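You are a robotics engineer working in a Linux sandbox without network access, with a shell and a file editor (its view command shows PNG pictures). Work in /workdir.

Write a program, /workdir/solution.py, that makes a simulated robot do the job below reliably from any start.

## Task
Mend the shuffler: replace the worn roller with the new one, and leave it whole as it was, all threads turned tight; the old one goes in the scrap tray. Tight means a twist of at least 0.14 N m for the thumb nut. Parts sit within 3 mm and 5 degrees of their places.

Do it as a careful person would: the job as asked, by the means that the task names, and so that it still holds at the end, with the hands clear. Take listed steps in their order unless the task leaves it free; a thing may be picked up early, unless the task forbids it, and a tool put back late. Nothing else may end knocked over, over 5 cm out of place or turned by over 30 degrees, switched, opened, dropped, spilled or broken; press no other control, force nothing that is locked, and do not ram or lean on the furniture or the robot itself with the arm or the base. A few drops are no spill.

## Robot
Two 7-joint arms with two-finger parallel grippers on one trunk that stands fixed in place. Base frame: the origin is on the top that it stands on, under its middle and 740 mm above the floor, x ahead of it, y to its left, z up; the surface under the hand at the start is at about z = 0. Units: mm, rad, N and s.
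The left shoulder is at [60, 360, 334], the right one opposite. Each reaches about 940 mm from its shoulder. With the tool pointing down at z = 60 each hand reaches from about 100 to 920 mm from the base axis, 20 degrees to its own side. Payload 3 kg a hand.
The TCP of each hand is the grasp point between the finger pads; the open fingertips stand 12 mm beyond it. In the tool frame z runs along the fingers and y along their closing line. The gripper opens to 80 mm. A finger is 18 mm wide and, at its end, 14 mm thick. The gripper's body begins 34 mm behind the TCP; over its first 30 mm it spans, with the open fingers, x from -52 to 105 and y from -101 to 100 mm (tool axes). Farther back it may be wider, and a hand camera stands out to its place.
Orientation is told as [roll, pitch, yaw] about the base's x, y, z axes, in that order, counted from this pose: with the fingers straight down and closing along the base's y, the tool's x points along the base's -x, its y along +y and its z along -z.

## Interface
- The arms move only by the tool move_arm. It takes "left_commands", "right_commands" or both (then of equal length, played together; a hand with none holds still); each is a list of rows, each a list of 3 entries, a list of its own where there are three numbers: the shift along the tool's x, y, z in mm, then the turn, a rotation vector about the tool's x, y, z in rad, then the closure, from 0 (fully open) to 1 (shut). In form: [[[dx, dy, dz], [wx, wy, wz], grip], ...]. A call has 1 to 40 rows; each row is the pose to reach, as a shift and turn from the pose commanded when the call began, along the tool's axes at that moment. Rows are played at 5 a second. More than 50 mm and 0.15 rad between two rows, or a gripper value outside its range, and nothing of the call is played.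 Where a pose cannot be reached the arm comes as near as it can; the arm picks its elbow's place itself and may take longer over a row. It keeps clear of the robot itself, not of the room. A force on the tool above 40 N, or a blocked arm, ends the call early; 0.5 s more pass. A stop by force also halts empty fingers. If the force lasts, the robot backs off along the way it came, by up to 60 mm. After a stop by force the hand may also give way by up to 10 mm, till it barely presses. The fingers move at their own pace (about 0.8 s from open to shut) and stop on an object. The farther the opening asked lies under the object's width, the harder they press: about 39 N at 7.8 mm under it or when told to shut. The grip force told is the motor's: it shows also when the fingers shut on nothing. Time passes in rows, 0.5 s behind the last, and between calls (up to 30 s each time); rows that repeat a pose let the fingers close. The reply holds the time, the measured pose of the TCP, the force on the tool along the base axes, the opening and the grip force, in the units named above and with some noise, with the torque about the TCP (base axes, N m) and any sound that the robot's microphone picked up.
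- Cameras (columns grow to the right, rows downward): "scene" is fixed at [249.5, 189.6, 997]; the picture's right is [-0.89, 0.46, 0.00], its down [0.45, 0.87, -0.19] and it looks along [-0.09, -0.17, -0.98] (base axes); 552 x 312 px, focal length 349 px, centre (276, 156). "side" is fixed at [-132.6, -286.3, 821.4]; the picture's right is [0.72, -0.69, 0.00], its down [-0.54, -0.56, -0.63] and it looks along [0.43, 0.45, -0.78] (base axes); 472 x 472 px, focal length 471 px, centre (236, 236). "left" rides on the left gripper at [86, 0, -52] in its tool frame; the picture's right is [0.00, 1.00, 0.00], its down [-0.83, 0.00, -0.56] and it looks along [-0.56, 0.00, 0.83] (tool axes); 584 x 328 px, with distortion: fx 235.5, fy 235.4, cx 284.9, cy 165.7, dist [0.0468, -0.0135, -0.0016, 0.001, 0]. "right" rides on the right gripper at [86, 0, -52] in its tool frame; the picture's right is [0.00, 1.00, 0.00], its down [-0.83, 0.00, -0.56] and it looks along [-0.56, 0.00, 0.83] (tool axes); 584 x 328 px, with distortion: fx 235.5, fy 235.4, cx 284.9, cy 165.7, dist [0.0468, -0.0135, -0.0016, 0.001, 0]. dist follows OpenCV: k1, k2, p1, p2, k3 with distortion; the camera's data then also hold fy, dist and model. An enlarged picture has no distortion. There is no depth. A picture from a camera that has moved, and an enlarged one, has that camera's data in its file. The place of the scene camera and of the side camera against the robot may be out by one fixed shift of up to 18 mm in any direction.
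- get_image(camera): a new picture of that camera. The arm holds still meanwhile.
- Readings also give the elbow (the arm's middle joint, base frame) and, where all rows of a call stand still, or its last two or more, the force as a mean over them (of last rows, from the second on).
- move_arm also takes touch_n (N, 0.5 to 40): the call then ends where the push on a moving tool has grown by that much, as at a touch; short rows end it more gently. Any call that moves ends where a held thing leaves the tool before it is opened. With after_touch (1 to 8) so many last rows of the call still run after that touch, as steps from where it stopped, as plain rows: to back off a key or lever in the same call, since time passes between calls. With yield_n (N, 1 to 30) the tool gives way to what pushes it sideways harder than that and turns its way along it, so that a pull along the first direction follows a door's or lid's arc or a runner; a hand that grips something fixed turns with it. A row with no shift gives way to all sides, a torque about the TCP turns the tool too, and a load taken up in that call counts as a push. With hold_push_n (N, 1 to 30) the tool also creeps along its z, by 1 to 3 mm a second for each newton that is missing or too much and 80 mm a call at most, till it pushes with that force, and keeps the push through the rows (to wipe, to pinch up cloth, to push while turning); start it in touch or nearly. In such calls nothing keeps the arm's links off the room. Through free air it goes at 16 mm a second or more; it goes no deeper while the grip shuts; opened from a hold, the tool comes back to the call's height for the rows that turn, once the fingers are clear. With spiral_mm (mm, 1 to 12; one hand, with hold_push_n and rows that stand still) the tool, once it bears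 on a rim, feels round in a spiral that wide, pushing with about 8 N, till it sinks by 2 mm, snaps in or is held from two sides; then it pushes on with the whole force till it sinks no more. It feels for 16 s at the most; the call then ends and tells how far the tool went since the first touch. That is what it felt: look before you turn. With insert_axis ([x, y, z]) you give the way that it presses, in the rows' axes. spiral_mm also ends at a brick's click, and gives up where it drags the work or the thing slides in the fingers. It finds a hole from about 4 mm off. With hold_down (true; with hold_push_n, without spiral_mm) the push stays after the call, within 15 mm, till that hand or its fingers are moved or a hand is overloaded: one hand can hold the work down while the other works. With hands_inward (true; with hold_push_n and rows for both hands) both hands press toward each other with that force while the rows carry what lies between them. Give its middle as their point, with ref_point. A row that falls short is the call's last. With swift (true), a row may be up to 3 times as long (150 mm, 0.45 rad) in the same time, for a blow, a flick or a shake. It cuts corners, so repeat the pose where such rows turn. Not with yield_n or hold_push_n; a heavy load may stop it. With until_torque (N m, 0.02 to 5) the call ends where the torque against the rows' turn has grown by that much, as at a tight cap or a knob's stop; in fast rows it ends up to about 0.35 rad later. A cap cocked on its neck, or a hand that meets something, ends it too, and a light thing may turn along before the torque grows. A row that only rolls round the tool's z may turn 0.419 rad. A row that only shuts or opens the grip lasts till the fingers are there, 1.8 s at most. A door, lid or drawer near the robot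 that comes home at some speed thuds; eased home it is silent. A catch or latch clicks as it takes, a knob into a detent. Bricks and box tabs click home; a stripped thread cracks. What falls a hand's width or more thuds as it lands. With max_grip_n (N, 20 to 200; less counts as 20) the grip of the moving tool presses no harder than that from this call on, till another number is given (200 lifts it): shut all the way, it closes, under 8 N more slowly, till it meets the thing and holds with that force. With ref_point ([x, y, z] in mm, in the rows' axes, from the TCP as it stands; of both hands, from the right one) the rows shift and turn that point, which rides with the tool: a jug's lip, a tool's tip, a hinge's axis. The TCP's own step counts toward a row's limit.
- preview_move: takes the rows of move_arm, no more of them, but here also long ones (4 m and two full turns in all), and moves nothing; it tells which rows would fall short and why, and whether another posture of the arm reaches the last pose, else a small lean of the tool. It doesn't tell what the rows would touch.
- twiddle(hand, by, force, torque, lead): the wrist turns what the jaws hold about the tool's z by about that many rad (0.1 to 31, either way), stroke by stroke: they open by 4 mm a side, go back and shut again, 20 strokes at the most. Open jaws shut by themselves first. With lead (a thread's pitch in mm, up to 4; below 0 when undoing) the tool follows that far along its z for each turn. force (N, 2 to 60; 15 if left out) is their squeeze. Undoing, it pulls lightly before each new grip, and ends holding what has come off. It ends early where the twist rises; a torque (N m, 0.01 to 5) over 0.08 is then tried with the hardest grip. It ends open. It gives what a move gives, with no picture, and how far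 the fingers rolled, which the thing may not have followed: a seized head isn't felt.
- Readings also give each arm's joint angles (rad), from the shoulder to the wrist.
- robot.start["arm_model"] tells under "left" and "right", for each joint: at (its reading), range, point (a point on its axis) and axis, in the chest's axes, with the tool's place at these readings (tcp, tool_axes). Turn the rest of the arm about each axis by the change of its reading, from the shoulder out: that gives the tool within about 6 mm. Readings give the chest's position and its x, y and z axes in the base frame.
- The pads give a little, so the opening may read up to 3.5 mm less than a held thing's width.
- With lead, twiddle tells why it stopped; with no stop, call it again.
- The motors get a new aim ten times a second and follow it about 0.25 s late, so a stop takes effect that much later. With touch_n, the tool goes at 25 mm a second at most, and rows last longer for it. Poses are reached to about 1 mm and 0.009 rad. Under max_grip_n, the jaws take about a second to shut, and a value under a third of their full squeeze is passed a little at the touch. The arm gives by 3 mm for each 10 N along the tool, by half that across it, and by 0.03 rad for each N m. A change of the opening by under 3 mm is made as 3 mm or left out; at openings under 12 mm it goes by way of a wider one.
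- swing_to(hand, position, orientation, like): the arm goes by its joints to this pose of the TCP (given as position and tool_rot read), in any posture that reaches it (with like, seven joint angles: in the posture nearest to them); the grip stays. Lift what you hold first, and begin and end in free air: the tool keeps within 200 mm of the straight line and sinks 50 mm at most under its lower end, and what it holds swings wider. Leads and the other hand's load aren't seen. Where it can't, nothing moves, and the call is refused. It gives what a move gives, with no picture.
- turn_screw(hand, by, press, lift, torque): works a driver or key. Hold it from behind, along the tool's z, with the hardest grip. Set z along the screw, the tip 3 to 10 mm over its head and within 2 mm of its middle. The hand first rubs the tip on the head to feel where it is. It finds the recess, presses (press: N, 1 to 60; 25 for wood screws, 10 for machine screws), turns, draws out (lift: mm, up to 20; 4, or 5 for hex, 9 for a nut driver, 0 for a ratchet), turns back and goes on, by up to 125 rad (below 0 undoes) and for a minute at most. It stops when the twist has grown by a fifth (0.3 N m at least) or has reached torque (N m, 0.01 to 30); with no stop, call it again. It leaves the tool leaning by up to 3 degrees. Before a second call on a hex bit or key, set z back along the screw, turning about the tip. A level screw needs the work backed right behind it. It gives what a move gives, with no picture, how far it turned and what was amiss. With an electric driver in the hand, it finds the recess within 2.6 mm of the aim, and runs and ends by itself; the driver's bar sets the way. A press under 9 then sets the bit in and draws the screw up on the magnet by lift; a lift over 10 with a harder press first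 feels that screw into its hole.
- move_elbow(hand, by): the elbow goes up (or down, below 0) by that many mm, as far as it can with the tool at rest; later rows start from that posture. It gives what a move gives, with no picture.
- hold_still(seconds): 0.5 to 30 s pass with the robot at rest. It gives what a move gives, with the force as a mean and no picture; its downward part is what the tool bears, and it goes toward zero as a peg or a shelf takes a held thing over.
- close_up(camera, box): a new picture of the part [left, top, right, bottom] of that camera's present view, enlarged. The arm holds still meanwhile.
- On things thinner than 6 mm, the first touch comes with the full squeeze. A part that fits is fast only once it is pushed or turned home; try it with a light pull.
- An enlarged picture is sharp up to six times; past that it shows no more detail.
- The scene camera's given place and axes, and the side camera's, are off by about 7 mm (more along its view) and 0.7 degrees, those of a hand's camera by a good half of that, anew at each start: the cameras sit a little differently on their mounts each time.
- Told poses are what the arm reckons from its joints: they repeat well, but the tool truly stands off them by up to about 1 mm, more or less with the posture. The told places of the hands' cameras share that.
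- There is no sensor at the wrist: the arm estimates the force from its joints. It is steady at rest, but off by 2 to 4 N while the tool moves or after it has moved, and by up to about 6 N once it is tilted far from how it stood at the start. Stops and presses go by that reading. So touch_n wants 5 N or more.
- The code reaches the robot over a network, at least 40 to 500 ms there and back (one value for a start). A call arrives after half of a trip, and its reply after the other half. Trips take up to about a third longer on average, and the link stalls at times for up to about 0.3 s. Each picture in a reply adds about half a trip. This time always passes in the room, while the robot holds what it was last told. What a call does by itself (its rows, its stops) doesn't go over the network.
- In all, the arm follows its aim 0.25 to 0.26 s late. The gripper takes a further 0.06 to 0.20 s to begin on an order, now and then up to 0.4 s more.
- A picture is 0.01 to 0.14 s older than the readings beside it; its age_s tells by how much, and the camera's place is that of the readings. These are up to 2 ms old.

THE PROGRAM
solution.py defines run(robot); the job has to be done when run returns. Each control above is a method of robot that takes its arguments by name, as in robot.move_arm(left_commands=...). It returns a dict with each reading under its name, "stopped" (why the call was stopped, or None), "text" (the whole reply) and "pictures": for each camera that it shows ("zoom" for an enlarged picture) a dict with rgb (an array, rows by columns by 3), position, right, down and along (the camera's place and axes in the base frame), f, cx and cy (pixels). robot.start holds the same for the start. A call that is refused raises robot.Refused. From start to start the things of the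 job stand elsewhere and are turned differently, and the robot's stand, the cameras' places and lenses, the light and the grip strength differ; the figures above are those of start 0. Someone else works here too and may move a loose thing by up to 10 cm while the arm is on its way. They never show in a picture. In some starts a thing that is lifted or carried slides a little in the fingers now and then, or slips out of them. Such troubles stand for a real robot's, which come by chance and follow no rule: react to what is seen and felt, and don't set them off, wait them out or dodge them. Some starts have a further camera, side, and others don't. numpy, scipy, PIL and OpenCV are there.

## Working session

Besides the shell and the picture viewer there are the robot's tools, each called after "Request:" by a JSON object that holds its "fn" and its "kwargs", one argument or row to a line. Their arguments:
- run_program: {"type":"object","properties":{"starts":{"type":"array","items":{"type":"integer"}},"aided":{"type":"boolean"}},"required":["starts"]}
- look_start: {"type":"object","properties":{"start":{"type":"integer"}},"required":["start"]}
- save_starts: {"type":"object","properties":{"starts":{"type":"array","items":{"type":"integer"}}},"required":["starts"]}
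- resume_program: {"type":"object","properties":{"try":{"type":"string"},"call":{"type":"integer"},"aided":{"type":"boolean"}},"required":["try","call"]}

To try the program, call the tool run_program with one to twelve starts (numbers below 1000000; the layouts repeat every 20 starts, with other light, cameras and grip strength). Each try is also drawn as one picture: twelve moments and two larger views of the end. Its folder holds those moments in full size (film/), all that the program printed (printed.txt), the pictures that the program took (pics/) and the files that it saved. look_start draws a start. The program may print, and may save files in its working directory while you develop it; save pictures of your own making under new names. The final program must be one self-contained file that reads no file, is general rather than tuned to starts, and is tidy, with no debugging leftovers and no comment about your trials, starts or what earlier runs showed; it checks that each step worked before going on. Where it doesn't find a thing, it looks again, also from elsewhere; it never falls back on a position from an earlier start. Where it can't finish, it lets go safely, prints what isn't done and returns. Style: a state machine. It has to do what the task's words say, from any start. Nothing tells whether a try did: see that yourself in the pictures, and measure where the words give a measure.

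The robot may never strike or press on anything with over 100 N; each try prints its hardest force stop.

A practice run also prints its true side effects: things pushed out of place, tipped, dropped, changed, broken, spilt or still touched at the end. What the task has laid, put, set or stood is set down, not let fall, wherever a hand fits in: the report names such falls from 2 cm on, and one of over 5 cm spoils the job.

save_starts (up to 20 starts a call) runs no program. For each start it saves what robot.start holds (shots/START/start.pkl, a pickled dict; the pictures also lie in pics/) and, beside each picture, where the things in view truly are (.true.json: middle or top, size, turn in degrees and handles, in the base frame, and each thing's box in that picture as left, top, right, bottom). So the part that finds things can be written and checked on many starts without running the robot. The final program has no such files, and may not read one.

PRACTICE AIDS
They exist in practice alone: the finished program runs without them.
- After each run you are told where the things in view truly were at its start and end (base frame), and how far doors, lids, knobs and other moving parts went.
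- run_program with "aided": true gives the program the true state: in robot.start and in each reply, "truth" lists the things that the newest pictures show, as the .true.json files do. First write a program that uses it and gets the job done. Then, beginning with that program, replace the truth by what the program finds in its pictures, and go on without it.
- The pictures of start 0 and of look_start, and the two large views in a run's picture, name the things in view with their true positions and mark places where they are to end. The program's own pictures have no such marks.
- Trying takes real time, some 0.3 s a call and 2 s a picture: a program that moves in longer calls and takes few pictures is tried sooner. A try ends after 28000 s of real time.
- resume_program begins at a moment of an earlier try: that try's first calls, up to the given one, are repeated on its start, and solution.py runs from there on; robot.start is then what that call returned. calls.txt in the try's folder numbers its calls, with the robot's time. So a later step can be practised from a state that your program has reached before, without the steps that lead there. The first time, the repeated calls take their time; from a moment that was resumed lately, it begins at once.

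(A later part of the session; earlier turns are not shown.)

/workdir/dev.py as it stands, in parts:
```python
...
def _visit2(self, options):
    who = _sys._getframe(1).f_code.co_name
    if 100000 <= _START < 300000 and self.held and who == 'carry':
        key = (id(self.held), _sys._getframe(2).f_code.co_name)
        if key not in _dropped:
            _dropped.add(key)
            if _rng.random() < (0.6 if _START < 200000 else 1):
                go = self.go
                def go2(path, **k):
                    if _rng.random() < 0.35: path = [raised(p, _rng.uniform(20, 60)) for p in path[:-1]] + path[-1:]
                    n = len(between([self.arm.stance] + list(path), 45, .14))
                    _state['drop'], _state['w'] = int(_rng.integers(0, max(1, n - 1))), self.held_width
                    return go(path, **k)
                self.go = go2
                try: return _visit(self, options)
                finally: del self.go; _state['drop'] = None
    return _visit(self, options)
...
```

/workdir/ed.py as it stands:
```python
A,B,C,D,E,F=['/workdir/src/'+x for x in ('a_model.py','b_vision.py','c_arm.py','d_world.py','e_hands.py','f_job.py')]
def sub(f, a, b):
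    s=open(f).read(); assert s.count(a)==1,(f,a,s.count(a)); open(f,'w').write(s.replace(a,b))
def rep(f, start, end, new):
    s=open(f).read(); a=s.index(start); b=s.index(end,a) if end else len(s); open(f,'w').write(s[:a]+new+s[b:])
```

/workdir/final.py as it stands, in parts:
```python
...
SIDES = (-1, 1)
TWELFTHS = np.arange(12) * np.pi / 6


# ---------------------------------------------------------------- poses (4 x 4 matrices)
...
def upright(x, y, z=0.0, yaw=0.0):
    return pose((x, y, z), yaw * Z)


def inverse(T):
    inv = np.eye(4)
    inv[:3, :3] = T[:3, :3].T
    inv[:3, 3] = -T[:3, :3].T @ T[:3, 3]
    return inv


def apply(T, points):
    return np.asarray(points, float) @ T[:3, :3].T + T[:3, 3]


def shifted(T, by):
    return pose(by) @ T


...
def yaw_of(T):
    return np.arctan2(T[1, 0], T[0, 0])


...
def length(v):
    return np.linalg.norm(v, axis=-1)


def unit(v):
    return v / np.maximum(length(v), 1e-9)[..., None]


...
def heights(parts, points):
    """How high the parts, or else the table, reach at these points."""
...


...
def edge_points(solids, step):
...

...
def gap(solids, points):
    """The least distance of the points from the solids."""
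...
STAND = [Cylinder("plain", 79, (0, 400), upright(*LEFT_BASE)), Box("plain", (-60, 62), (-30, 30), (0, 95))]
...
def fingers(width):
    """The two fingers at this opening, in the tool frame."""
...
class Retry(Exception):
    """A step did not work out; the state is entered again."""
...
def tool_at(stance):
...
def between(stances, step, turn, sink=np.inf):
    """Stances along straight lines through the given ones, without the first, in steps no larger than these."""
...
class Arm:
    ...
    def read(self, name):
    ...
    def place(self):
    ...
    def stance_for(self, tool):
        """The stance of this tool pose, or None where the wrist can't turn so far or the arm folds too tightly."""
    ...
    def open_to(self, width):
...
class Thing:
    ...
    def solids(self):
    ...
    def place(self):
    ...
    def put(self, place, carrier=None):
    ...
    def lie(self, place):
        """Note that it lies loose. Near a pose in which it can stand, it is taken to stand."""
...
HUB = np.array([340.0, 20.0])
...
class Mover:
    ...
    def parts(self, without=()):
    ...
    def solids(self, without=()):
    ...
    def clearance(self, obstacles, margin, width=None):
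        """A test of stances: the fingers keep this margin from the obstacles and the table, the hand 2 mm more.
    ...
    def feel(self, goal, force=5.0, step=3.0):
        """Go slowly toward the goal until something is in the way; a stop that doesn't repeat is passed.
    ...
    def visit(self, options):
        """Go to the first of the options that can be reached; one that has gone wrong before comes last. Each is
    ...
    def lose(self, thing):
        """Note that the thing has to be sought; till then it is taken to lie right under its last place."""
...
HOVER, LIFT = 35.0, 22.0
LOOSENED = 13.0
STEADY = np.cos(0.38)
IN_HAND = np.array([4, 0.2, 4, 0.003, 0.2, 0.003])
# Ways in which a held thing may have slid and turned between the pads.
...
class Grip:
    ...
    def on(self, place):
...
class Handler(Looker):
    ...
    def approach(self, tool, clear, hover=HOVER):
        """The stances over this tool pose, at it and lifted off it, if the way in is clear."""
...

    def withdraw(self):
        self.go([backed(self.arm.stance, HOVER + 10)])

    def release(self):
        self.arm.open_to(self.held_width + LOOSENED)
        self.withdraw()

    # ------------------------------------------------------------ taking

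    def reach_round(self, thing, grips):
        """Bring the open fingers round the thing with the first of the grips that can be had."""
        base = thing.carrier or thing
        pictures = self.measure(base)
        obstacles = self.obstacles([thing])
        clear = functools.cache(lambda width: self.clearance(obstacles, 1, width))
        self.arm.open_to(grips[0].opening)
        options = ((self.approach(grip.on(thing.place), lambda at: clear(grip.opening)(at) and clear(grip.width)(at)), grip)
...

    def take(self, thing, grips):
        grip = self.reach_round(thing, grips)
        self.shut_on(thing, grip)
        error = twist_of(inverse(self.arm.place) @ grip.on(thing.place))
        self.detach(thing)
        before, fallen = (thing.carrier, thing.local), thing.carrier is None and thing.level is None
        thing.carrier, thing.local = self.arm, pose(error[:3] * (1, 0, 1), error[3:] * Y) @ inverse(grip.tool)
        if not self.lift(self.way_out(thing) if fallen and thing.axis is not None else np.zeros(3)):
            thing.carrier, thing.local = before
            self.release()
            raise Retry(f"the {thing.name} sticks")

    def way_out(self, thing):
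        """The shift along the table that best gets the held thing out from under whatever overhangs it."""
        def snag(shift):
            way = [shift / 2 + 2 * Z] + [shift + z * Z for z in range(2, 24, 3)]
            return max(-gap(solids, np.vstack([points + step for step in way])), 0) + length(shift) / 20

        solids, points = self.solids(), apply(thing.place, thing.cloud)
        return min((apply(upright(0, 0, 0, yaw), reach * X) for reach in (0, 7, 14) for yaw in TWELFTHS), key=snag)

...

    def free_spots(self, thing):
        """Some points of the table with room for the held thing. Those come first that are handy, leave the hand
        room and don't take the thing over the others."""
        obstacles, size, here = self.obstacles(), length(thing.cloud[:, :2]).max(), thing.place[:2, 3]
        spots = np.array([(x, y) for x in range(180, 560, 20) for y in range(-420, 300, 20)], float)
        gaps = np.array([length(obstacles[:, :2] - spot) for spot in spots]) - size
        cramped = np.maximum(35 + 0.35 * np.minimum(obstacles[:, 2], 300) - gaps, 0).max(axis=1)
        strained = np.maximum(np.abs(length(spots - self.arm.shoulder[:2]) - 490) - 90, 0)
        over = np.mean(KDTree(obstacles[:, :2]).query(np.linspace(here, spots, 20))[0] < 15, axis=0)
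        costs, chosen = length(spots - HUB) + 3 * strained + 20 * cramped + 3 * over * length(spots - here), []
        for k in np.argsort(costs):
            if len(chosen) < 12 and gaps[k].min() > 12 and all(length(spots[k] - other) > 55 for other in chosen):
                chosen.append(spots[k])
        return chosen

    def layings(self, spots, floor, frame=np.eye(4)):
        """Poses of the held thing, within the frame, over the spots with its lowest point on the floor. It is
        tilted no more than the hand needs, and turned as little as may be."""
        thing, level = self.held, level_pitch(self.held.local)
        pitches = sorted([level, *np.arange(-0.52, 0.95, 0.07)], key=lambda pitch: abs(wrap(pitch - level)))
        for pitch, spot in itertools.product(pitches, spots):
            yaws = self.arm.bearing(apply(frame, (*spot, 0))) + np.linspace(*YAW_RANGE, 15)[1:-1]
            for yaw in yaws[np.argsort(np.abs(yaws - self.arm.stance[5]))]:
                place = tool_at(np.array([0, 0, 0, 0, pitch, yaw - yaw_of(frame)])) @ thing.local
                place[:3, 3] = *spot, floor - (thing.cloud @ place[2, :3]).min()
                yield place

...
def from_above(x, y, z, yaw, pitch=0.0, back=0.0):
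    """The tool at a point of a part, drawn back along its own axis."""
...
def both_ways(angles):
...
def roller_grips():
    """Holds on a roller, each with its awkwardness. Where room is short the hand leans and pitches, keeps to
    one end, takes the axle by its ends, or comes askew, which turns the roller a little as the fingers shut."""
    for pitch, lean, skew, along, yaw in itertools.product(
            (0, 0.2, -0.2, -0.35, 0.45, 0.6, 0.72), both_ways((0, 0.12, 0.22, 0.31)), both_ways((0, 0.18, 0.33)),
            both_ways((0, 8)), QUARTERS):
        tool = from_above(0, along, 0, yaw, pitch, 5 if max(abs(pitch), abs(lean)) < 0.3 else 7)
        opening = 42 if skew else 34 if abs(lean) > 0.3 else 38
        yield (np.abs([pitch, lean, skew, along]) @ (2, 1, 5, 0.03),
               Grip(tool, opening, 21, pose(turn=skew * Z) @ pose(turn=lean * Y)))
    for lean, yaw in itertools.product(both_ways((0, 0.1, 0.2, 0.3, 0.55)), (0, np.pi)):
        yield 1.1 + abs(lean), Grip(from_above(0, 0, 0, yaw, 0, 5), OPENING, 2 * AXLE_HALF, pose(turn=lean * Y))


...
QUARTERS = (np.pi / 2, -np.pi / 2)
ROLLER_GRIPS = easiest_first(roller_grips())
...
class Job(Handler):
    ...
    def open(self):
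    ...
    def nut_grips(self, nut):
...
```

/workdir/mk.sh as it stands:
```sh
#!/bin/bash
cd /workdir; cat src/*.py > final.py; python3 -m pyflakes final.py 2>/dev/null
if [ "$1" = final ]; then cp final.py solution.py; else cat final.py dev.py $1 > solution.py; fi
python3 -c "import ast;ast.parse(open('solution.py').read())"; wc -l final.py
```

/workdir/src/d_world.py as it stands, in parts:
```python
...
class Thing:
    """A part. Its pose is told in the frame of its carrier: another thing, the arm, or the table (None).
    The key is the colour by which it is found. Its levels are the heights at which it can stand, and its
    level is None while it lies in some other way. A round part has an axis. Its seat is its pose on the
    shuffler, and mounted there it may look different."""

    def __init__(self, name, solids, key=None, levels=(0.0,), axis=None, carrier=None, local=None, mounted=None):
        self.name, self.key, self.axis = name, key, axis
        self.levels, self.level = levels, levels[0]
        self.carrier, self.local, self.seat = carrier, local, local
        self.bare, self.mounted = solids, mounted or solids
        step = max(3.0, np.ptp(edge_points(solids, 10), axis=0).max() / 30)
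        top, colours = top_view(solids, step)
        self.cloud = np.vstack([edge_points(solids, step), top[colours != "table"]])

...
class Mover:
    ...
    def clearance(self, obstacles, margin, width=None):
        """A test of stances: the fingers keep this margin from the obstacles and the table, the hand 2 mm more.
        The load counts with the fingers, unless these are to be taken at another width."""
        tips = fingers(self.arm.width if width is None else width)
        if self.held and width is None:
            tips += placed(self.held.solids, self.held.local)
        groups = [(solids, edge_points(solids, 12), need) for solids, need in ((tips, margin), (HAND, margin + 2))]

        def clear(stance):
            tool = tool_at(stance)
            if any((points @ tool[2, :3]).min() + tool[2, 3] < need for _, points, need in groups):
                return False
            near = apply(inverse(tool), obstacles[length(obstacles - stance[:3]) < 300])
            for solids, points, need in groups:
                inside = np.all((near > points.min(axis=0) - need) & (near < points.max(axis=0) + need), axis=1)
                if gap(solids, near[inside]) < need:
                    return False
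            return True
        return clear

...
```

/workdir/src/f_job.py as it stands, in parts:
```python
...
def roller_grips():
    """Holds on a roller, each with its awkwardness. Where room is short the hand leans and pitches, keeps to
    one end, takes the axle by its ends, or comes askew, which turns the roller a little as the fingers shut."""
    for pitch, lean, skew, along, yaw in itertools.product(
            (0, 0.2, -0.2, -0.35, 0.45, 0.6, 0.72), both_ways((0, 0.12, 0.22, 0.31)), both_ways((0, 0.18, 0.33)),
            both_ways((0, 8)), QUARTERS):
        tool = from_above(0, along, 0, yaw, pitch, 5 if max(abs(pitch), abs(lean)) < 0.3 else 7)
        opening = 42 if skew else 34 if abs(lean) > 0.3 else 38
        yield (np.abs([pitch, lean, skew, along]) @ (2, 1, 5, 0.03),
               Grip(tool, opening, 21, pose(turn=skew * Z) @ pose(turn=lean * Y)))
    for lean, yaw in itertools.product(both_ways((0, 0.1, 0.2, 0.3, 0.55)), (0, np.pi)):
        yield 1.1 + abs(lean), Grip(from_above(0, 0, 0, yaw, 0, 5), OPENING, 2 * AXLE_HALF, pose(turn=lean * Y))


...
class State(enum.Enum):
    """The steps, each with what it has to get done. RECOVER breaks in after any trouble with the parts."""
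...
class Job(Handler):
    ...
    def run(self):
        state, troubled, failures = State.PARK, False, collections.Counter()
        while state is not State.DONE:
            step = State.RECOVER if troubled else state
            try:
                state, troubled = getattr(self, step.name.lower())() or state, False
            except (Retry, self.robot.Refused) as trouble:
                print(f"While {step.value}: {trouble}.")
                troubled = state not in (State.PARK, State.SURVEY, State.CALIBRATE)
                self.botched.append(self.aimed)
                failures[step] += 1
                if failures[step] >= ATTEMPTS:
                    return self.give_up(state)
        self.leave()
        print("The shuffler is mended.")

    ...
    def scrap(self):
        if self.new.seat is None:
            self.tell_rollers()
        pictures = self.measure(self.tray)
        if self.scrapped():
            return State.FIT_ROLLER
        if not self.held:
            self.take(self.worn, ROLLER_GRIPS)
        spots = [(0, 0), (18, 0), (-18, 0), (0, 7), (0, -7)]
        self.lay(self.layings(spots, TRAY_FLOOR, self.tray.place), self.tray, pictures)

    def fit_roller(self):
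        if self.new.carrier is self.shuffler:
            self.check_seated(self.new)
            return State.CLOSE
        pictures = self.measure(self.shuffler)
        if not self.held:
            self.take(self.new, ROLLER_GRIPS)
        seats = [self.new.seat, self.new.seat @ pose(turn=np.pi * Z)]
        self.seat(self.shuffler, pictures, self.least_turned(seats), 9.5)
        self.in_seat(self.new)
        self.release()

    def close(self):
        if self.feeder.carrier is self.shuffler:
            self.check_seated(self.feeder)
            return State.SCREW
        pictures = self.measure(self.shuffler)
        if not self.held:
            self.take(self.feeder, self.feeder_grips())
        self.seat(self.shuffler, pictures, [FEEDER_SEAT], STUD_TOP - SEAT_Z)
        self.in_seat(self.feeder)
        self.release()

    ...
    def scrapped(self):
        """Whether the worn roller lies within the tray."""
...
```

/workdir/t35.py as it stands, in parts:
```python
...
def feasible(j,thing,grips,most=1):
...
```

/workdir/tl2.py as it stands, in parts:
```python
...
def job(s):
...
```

```bash
cd /workdir && cat t32.py | head -30; cat > t41.py <<'E'
exec(open("t36.py").read().split("\nif __name__")[0])
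def rcases(kind,count,seed=0):
    rng=np.random.default_rng(seed); out=[]
    while len(out)<count:
        s=int(rng.integers(20)); j=job(s); S=j.shuffler.place
        for t in (j.feeder,*j.nuts): j.things.remove(t)
        if kind=='side': x,y,f=rng.uniform(-80,150),rng.choice(SIDES)*(67.6+rng.uniform(8,45)),0
        if kind=='bin': x,y,f=rng.uniform(75,140),rng.uniform(-55,55),16
        T=S@upright(x,y,f+10.8,rng.uniform(0,6.28)); n=j.worn; n.lie(T)
        pts=apply(T,n.cloud); pts=pts[pts[:,2]>f+1]
        if gap(j.solids([n])+STAND,pts)<0: continue
        out.append((s,j,n,(x,y)))
    return out
if __name__=='__main__':
    for kind in sys.argv[2:]:
        ok=0; C=rcases(kind,int(sys.argv[1])); t0=time.time(); bad=[]; how=[]
        for s,j,n,xy in C:
            f=feasible(j,n,ROLLER_GRIPS); ok+=bool(f)
            if f: how.append(round(j.arm.stance_for(f[0].on(n.place))[2]))
            if not f: bad.append((s,round(xy[0]),round(xy[1]),round(np.degrees(yaw_of(inverse(j.shuffler.place)@n.place))%180)))
        print(kind,ok,len(C),round(time.time()-t0),bad,how)
E
(python3 t41.py 40 side & python3 t41.py 40 bin; wait)
```

```text
exec(open('tl2.py').read())
j=job(7); j.shuffler.put(upright(270.4,143.5,0,np.radians(-65.6))); j.feeder.put(upright(439,-400,0,0)); 
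for n in j.nuts: n.put(upright(180,21,0))
for P in ((107.8,204.8,-78),(106.1,211.4,-80.4),(106,220,-80),(100,225,-70)):
    j.new.put(upright(P[0],P[1],19,np.radians(P[2])))
    ob=j.obstacles([j.new]); clear=functools.cache(lambda w:j.clearance(ob,1,w))
    ok=[(i,g,a) for i,g in enumerate(ROLLER_GRIPS) if (a:=j.approach(g.on(j.new.place),lambda at:clear(g.opening)(at) and clear(g.width)(at)))]
    print(P,len(ok))
    for i,g,a in ok[:8]: print('  ',i,g.opening,a[1],twist_of(g.turn)[3:])
side 19 40 9 [(3, 130, 98, 82), (8, -51, -100, 53), (5, 8, 112, 173), (17, 86, -95, 112), (13, -6, 98, 122), (18, 149, 111, 166), (16, 34, 95, 103), (1, 89, -102, 155), (4, -27, -105, 152), (9, 64, 111, 133), (1, 57, 107, 52), (2, 70, -86, 73), (12, -51, 108, 21), (19, -37, -100, 70), (19, 29, 109, 96), (4, 66, 94, 59), (5, -7, 102, 166), (16, 59, 100, 149), (17, 112, -90, 117), (8, 16, -96, 41), (0, 18, 112, 170)] [17, 16, 16, 16, 16, 16, 16, 16, 16, 16, 17, 16, 16, 17, 16, 16, 16, 16, 18]
bin 3 40 41 [(17, 93, -50, 6), (14, 94, -9, 10), (0, 119, 16, 41), (7, 117, 21, 140), (13, 84, 24, 9), (14, 97, -12, 140), (11, 90, 14, 30), (17, 127, -30, 19), (9, 101, -33, 33), (12, 107, -8, 43), (19, 107, 3, 103), (1, 123, 23, 155), (10, 123, 13, 10), (12, 97, -8, 168), (1, 112, -27, 87), (17, 113, 6, 111), (1, 114, 38, 52), (16, 99, -46, 55), (8, 95, -25, 131), (12, 108, -17, 178), (17, 96, -35, 137), (14, 88, 3, 8), (11, 113, 11, 166), (4, 116, 0, 59), (9, 113, -33, 111), (13, 126, -2, 152), (15, 90, -15, 150), (8, 82, -10, 0), (12, 113, -42, 156), (10, 98, -36, 141), (19, 124, -7, 32), (2, 131, 7, 174), (12, 136, -33, 4), (3, 111, -31, 21), (12, 112, -12, 177), (18, 113, -3, 92), (0, 100, -4, 116)] [32, 33, 33]
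```

```bash
cd /workdir && mkdir -p old/src_026 && cp src/* old/src_026/ && python3 - <<'E'
from ed import *
rep(E,"    def free_spots(self, thing):","    def layings(",'''    def free_spots(self, thing):
        """Some points of the table with room for the held thing. Those come first that suit it best and don't
        take it over the others."""
        tree, here = KDTree(self.obstacles()[:, :2]), thing.place[:2, 3]
        spots = np.array([(x, y) for x in range(180, 560, 20) for y in range(-420, 300, 20)], float)
        spots = spots[tree.query(spots)[0] > length(thing.cloud[:, :2]).max() + 12]
        over = np.mean(tree.query(np.linspace(here, spots, 20))[0] < 15, axis=0)
        chosen = []
        for spot in spots[np.argsort(self.drawbacks(thing, spots) + 3 * over * length(spots - here))]:
            if all(length(spot - other) > 55 for other in chosen):
                chosen.append(spot)
        return chosen[:12]

''')
sub(E,'''    # ------------------------------------------------------------ taking
''','''    def drawbacks(self, thing, spots):
        """How ill each of these points of the table suits the thing: far out, or cramped for the hand."""
        obstacles, size = self.obstacles([thing]), length(thing.cloud[:, :2]).max()
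        gaps = np.array([length(obstacles[:, :2] - spot) for spot in spots]) - size
        cramped = np.maximum(35 + 0.35 * np.minimum(obstacles[:, 2], 300) - gaps, 0).max(axis=1)
        strained = np.maximum(np.abs(length(spots - self.arm.shoulder[:2]) - 490) - 90, 0)
        return length(spots - HUB) + 3 * strained + 20 * cramped

    # ------------------------------------------------------------ pushing a fallen part out of a corner

    def pushes(self, thing):
        """Ways for the shut fingers to push the thing to where there is more room, best first."""
        points, solids = apply(thing.place, thing.cloud), self.solids([thing]) + STAND
        middle = np.r_[points[:, :2].mean(axis=0), points[:, 2].max() - PUSH_DEPTH]
        clear, clear_of_others = (self.clearance(self.obstacles(without), 1, 0) for without in ([], [thing]))
        tips = edge_points(fingers(0), 12)
        shifts = np.array([reach * heading for reach in (30, 55, 85, 120) for heading in HEADINGS])
        for shift in shifts[np.argsort(self.drawbacks(thing, (middle + shifts)[:, :2]) + 2 * length(shifts))]:
            if gap(solids, np.vstack([points + step for step in np.linspace(3 * Z, shift + 3 * Z, 12)[1:]])) < -1:
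                continue
            for pitch, lean, yaw, behind in itertools.product(
                    (0, 0.3, -0.3, 0.6), (0, 0.2, -0.2), TWELFTHS, (24, 32, 48, 80)):
                tool = tool_at(np.array([0, 0, 0, lean, pitch, yaw]))
                tool[:3, 3] = middle - behind * unit(shift) - apply(tool, tips)[:, 2].min() * Z
                stances = self.approach(tool, clear)
                end = stances and stances[1] + np.r_[shift + (behind - 22) * unit(shift), 0, 0, 0]
                if stances and all(map(clear_of_others, between([stances[1], end], 12, 1))):
                    yield [*stances[:2], end], (stances[1], end, shift)

    def push_clear(self, thing):
        self.arm.open_to(0)
        start, end, shift = self.visit(self.pushes(thing))
        if self.feel(start, force=7.0, step=5.0) < 4:
            self.feel(end, force=7.0, step=5.0)
            thing.put(shifted(thing.place, shift))
        self.withdraw()
        self.lose(thing)

    # ------------------------------------------------------------ taking
''')
sub(E,"LOOSENED = 13.0\n","LOOSENED = 13.0\nPUSH_DEPTH = 7.0\n")
sub(E,"(apply(upright(0, 0, 0, yaw), reach * X) for reach in (0, 7, 14) for yaw in TWELFTHS)","(reach * heading for reach in (0, 7, 14) for heading in HEADINGS)")
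sub(A,"TWELFTHS = np.arange(12) * np.pi / 6\n","TWELFTHS = np.arange(12) * np.pi / 6\nHEADINGS = np.c_[np.cos(TWELFTHS), np.sin(TWELFTHS), 0 * TWELFTHS]\n")
E
./mk.sh
cat > t42.py <<'E'
exec(open("t41.py").read().split("\nif __name__")[0])
what,kind,count=sys.argv[1],sys.argv[2],int(sys.argv[3])
C=(cases if what=='nut' else rcases)(kind,count); res=collections.Counter(); t0=time.time()
for s,j,n,xy in C:
    G=lambda: j.nut_grips(n) if what=='nut' else ROLLER_GRIPS
    tr=[]
    for k in range(4):
        if feasible(j,n,G()): res[k]+=1; break
        t1=time.time(); o=next(j.pushes(n),None)
        if o is None: res['nopush']+=1; tr.append('none %.0fs'%(time.time()-t1)); break
        sh=o[1][2]; T=shifted(n.place,sh); c=apply(T,n.cloud); fl=heights(j.parts([n]),c.mean(0)[None])[0]; n.lie(shifted(T,(fl-c[:,2].min())*Z))
        tr.append((apply(inverse(j.shuffler.place),c.mean(0))[:2].round().astype(int).tolist(),o[1][0][3:5].round(1).tolist(),round(time.time()-t1)))
    else: res['stuck']+=1
    if tr: print(s,np.round(xy),tr)
print(what,kind,res,round(time.time()-t0))
E
(python3 t42.py nut side 60 > v/1.txt; python3 t42.py roller bin 20 > v/3.txt) & (python3 t42.py nut bin 20 > v/2.txt; python3 t42.py roller side 40 > v/4.txt); wait; cat v/[1-4].txt
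```

```text
1845 final.py
5 [-19. 112.] ['none 16s']
7 [ 24. 101.] ['none 12s']
13 [-29.  98.] ['none 10s']
8 [ 73. -94.] ['none 4s']
16 [-0. 95.] ['none 8s']
15 [10. 86.] [([41, 97], [0.0, 0.6], 6)]
9 [ 20. 111.] [([49, 130], [0.2, 0.3], 0), 'none 17s']
12 [-60. 108.] ['none 18s']
13 [-31.  86.] ['none 7s']
12 [-40.  81.] ['none 12s']
19 [ -4. 109.] ['none 12s']
5 [-29. 102.] ['none 16s']
16 [ 16. 100.] ['none 10s']
8 [-13. -96.] ['none 13s']
0 [-12. 112.] ['none 18s']
nut side Counter({0: 45, 'nopush': 14, 1: 1}) 301
12 [136.  35.] ['none 12s']
1 [110. -22.] [([112, 12], [-0.2, -0.0], 1), ([126, 38], [0.0, 0.3], 0), 'none 9s']
7 [117.  21.] ['none 8s']
13 [96. 10.] ['none 10s']
0 [129.  32.] ['none 8s']
11 [ 88. -45.] ['none 14s']
17 [119. -33.] [([105, -121], [-0.2, 0.0], 0)]
16 [107.   3.] [([97, -118], [0.0, 0.3], 0)]
1 [123.  23.] ['none 8s']
3 [122.  47.] ['none 7s']
4 [90. 33.] ['none 7s']
19 [110.  -6.] [([104, -130], [0.2, 0.0], 0)]
17 [79. 38.] ['none 5s']
15 [91. 43.] ['none 6s']
nut bin Counter({'nopush': 11, 0: 6, 1: 3}) 243
17 [ 93. -50.] [([81, -135], [0.0, -0.0], 0)]
14 [94. -9.] [([85, 20], [0.0, -0.0], 2), 'none 4s']
0 [119.  16.] [([101, -8], [-0.2, 0.3], 3), ([150, -118], [-0.2, -0.0], 1)]
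7 [117.  21.] ['none 3s']
13 [84. 24.] ['none 4s']
14 [ 97. -12.] [([136, -125], [0.0, -0.0], 0)]
11 [90. 14.] ['none 5s']
17 [127. -30.] [([115, -114], [-0.2, 0.3], 1)]
9 [101. -33.] [([103, -153], [0.0, -0.0], 0)]
12 [107.  -8.] [([83, -126], [-0.2, -0.0], 1)]
19 [107.   3.] [([103, -117], [-0.2, -0.0], 0)]
1 [123.  23.] ['none 5s']
10 [123.  13.] ['none 8s']
12 [97. -8.] [([104, 22], [0.0, -0.0], 5), ([126, 2], [-0.2, -0.0], 3), 'none 6s']
1 [112. -27.] [([112, -57], [0.0, -0.0], 1)]
17 [113.   6.] [([96, -113], [-0.2, -0.0], 0)]
1 [114.  38.] ['none 5s']
16 [ 99. -46.] [([94, -131], [0.0, -0.0], 1)]
8 [ 95. -25.] ['none 3s']
12 [108. -17.] [([145, -131], [0.0, -0.0], 0)]
roller bin Counter({1: 10, 'nopush': 9, 2: 1}) 90
3 [130.  98.] [([165, 141], [0.2, 0.6], 5)]
8 [ -51. -100.] [([-66, -184], [0.2, 0.6], 0)]
5 [  8. 112.] [([-22, 115], [0.2, 0.3], 4), 'none 5s']
17 [ 86. -95.] [([52, -138], [0.2, 0.3], 0), ([1, -159], [-0.2, -0.0], 0)]
13 [-6. 98.] ['none 9s']
18 [149. 111.] ['none 8s']
16 [34. 95.] ['none 8s']
1 [  89. -102.] ['none 7s']
4 [ -27. -105.] ['none 15s']
9 [ 64. 111.] [([38, 126], [0.0, 0.3], 2), 'none 9s']
1 [ 57. 107.] [([56, 162], [0.0, 0.6], 0)]
2 [ 70. -86.] [([-40, -135], [-0.2, -0.3], 6)]
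12 [-51. 108.] ['none 10s']
19 [ -37. -100.] [([65, -164], [-0.0, 0.6], 1)]
19 [ 29. 109.] ['none 8s']
4 [66. 94.] [([144, 127], [-0.2, 0.3], 3)]
5 [ -7. 102.] ['none 6s']
16 [ 59. 100.] [([89, 98], [0.2, 0.3], 5)]
17 [112. -90.] [([133, -141], [0.2, 0.3], 0)]
8 [ 16. -96.] ['none 5s']
0 [ 18. 112.] ['none 6s']
roller side Counter({0: 19, 'nopush': 12, 1: 8, 2: 1}) 136
```

```bash
cd /workdir && cp old/src_026/* src/ && python3 - <<'E'
from ed import *
sub(F,'''    for pitch, lean, skew, along, yaw in itertools.product(
            (0, 0.2, -0.2, -0.35, 0.45, 0.6, 0.72), both_ways((0, 0.12, 0.22, 0.31)), both_ways((0, 0.18, 0.33)),
            both_ways((0, 8)), QUARTERS):
        tool = from_above(0, along, 0, yaw, pitch, 5 if max(abs(pitch), abs(lean)) < 0.3 else 7)
        opening = 42 if skew else 34 if abs(lean) > 0.3 else 38
        yield (np.abs([pitch, lean, skew, along]) @ (2, 1, 5, 0.03),
''','''    for pitch, lean, skew, along, shallow, yaw in itertools.product(
            (0, 0.2, -0.2, -0.35, 0.45, 0.6, 0.72), both_ways((0, 0.12, 0.22, 0.31)), both_ways((0, 0.18, 0.33)),
            both_ways((0, 8, 15)), (False, True), QUARTERS):
        tool = from_above(0, along, 0, yaw, pitch, 10.5 if shallow else 5 if max(abs(pitch), abs(lean)) < 0.3 else 7)
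        opening = 42 if skew else 34 if abs(lean) > 0.3 else 38
        yield (np.abs([pitch, lean, skew, along]) @ (2, 1, 5, 0.03) + 5 * (shallow or abs(along) > 8),
''')
E
./mk.sh; (python3 t41.py 40 side | cut -c1-30 & python3 t41.py 40 bin| cut -c1-30; wait)
sed -i 's/(HAND, margin + 2)/(HAND, margin + 0)/' src/d_world.py; ./mk.sh;  (python3 t41.py 40 side | cut -c1-30; python3 t41.py 40 bin| cut -c1-30) &  python3 t36.py 40 bin | cut -c1-30; wait; sed -i 's/(HAND, margin + 0)/(HAND, margin + 2)/' src/d_world.py
```

```text
1807 final.py
side 24 40 38 [(3, 130, 98, 82
bin 16 40 115 [(14, 94, -9, 10
1807 final.py
side 24 40 36 [(3, 130, 98, 82
bin 22 40 98 [(14, 94, -9, 10)
bin 17 40 223 [(12, 136, 35, 0
```

```bash
cd /workdir && python3 - <<'E'
from ed import *
sub(D,"        self.bare, self.mounted = solids, mounted or solids\n","        self.bare, self.mounted = solids, mounted or solids\n        self.dropped = False\n")
sub(D,'''            self.lose(thing)
            raise Retry(f"the {thing.name} slipped out''','''            thing.dropped = True
            self.lose(thing)
            raise Retry(f"the {thing.name} slipped out''')
sub(D,'''    shuffler, and mounted there it may look different."""''','''    shuffler, and mounted there it may look different. One that was dropped is to be taken up again, even where
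    it fell into its place."""''')
sub(E,'''    def take(self, thing, grips):
''','''    def take(self, thing, grips):
        thing.dropped = False
''')
sub(F,"        if self.scrapped():\n            return State.FIT_ROLLER","        if self.scrapped() and not self.worn.dropped:\n            return State.FIT_ROLLER")
sub(F,"        if self.new.carrier is self.shuffler:\n","        if self.new.carrier is self.shuffler and not self.new.dropped:\n")
sub(F,"        if self.feeder.carrier is self.shuffler:\n","        if self.feeder.carrier is self.shuffler and not self.feeder.dropped:\n")
sub(F,"            except (Retry, self.robot.Refused) as trouble:\n","            except Exception as trouble:  # A refused call or a failed computation is tried again, like a Retry.\n")
sub(F,'''one end, takes the axle by its ends, or comes askew, which turns the roller a little as the fingers shut."""''','''one end, uses only its fingertips, takes the axle by its ends, or comes askew and squares the roller as it shuts."""''')
E
grep -n "margin + 2" src/d_world.py; ./mk.sh; sed -n 318,340p src/f_job.py
```

```text
109:        groups = [(solids, edge_points(solids, 12), need) for solids, need in ((tips, margin), (HAND, margin + 2))]
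1811 final.py
        """Those grips come first with which the hand fits at the feeder's seat too."""
        clear = self.clearance(self.obstacles([self.feeder]), 1, FEEDER_GRIPS[0].opening)
        seat = self.shuffler.place @ FEEDER_SEAT
        return sorted(FEEDER_GRIPS, key=lambda grip: self.approach(grip.on(seat), clear) is None)

    def set_up(self, nut):
        """Stand a nut on the table. Where the hold won't let it stand, it is laid on its side for a better one."""
        def stands(place):
            return place[2, 2] > STEADY

        def handy(place):
            heading = np.arctan2(place[1, 2], place[0, 2])
            head = apply(upright(*place[:2, 3], 0, heading), NUT_HEAD * X)
            return any(all(self.approach(from_above(*head[:2], 29, heading + turn + off, pitch), clear)
                           for off in both_ways((0, 0.2))) for turn, pitch in ((0, 0.8), (np.pi, -0.35)))

        clear = self.clearance(self.obstacles(), 12, NUT_GRIPS[0].opening)
        places = list(self.layings(self.free_spots(nut), 0.0))
        flat = sorted((place for place in places if not stands(place)), key=lambda place: round(3 * abs(place[2, 2])))
        self.lay(itertools.chain(filter(stands, places), filter(handy, flat)))
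        if not self.stands_aside(nut):
            raise Retry("a thumb nut does not stand upright yet")
```

```bash
cd /workdir && python3 - <<'E'
s=open('dev.py').read()
s=s.replace("if 100000 <= _START < 300000 and self.held and who == 'carry':","if (100000 <= _START < 300000 or (400000 <= _START < 500000 and self.held is not self.feeder)) and self.held and who == 'carry':")
s=s.replace("(0.6 if _START < 200000 else 1)","(0.6 if _START < 200000 else 1 if _START < 300000 else 0.5)")
open('dev.py','w').write(s)
E
./mk.sh
```

```text
1811 final.py
```

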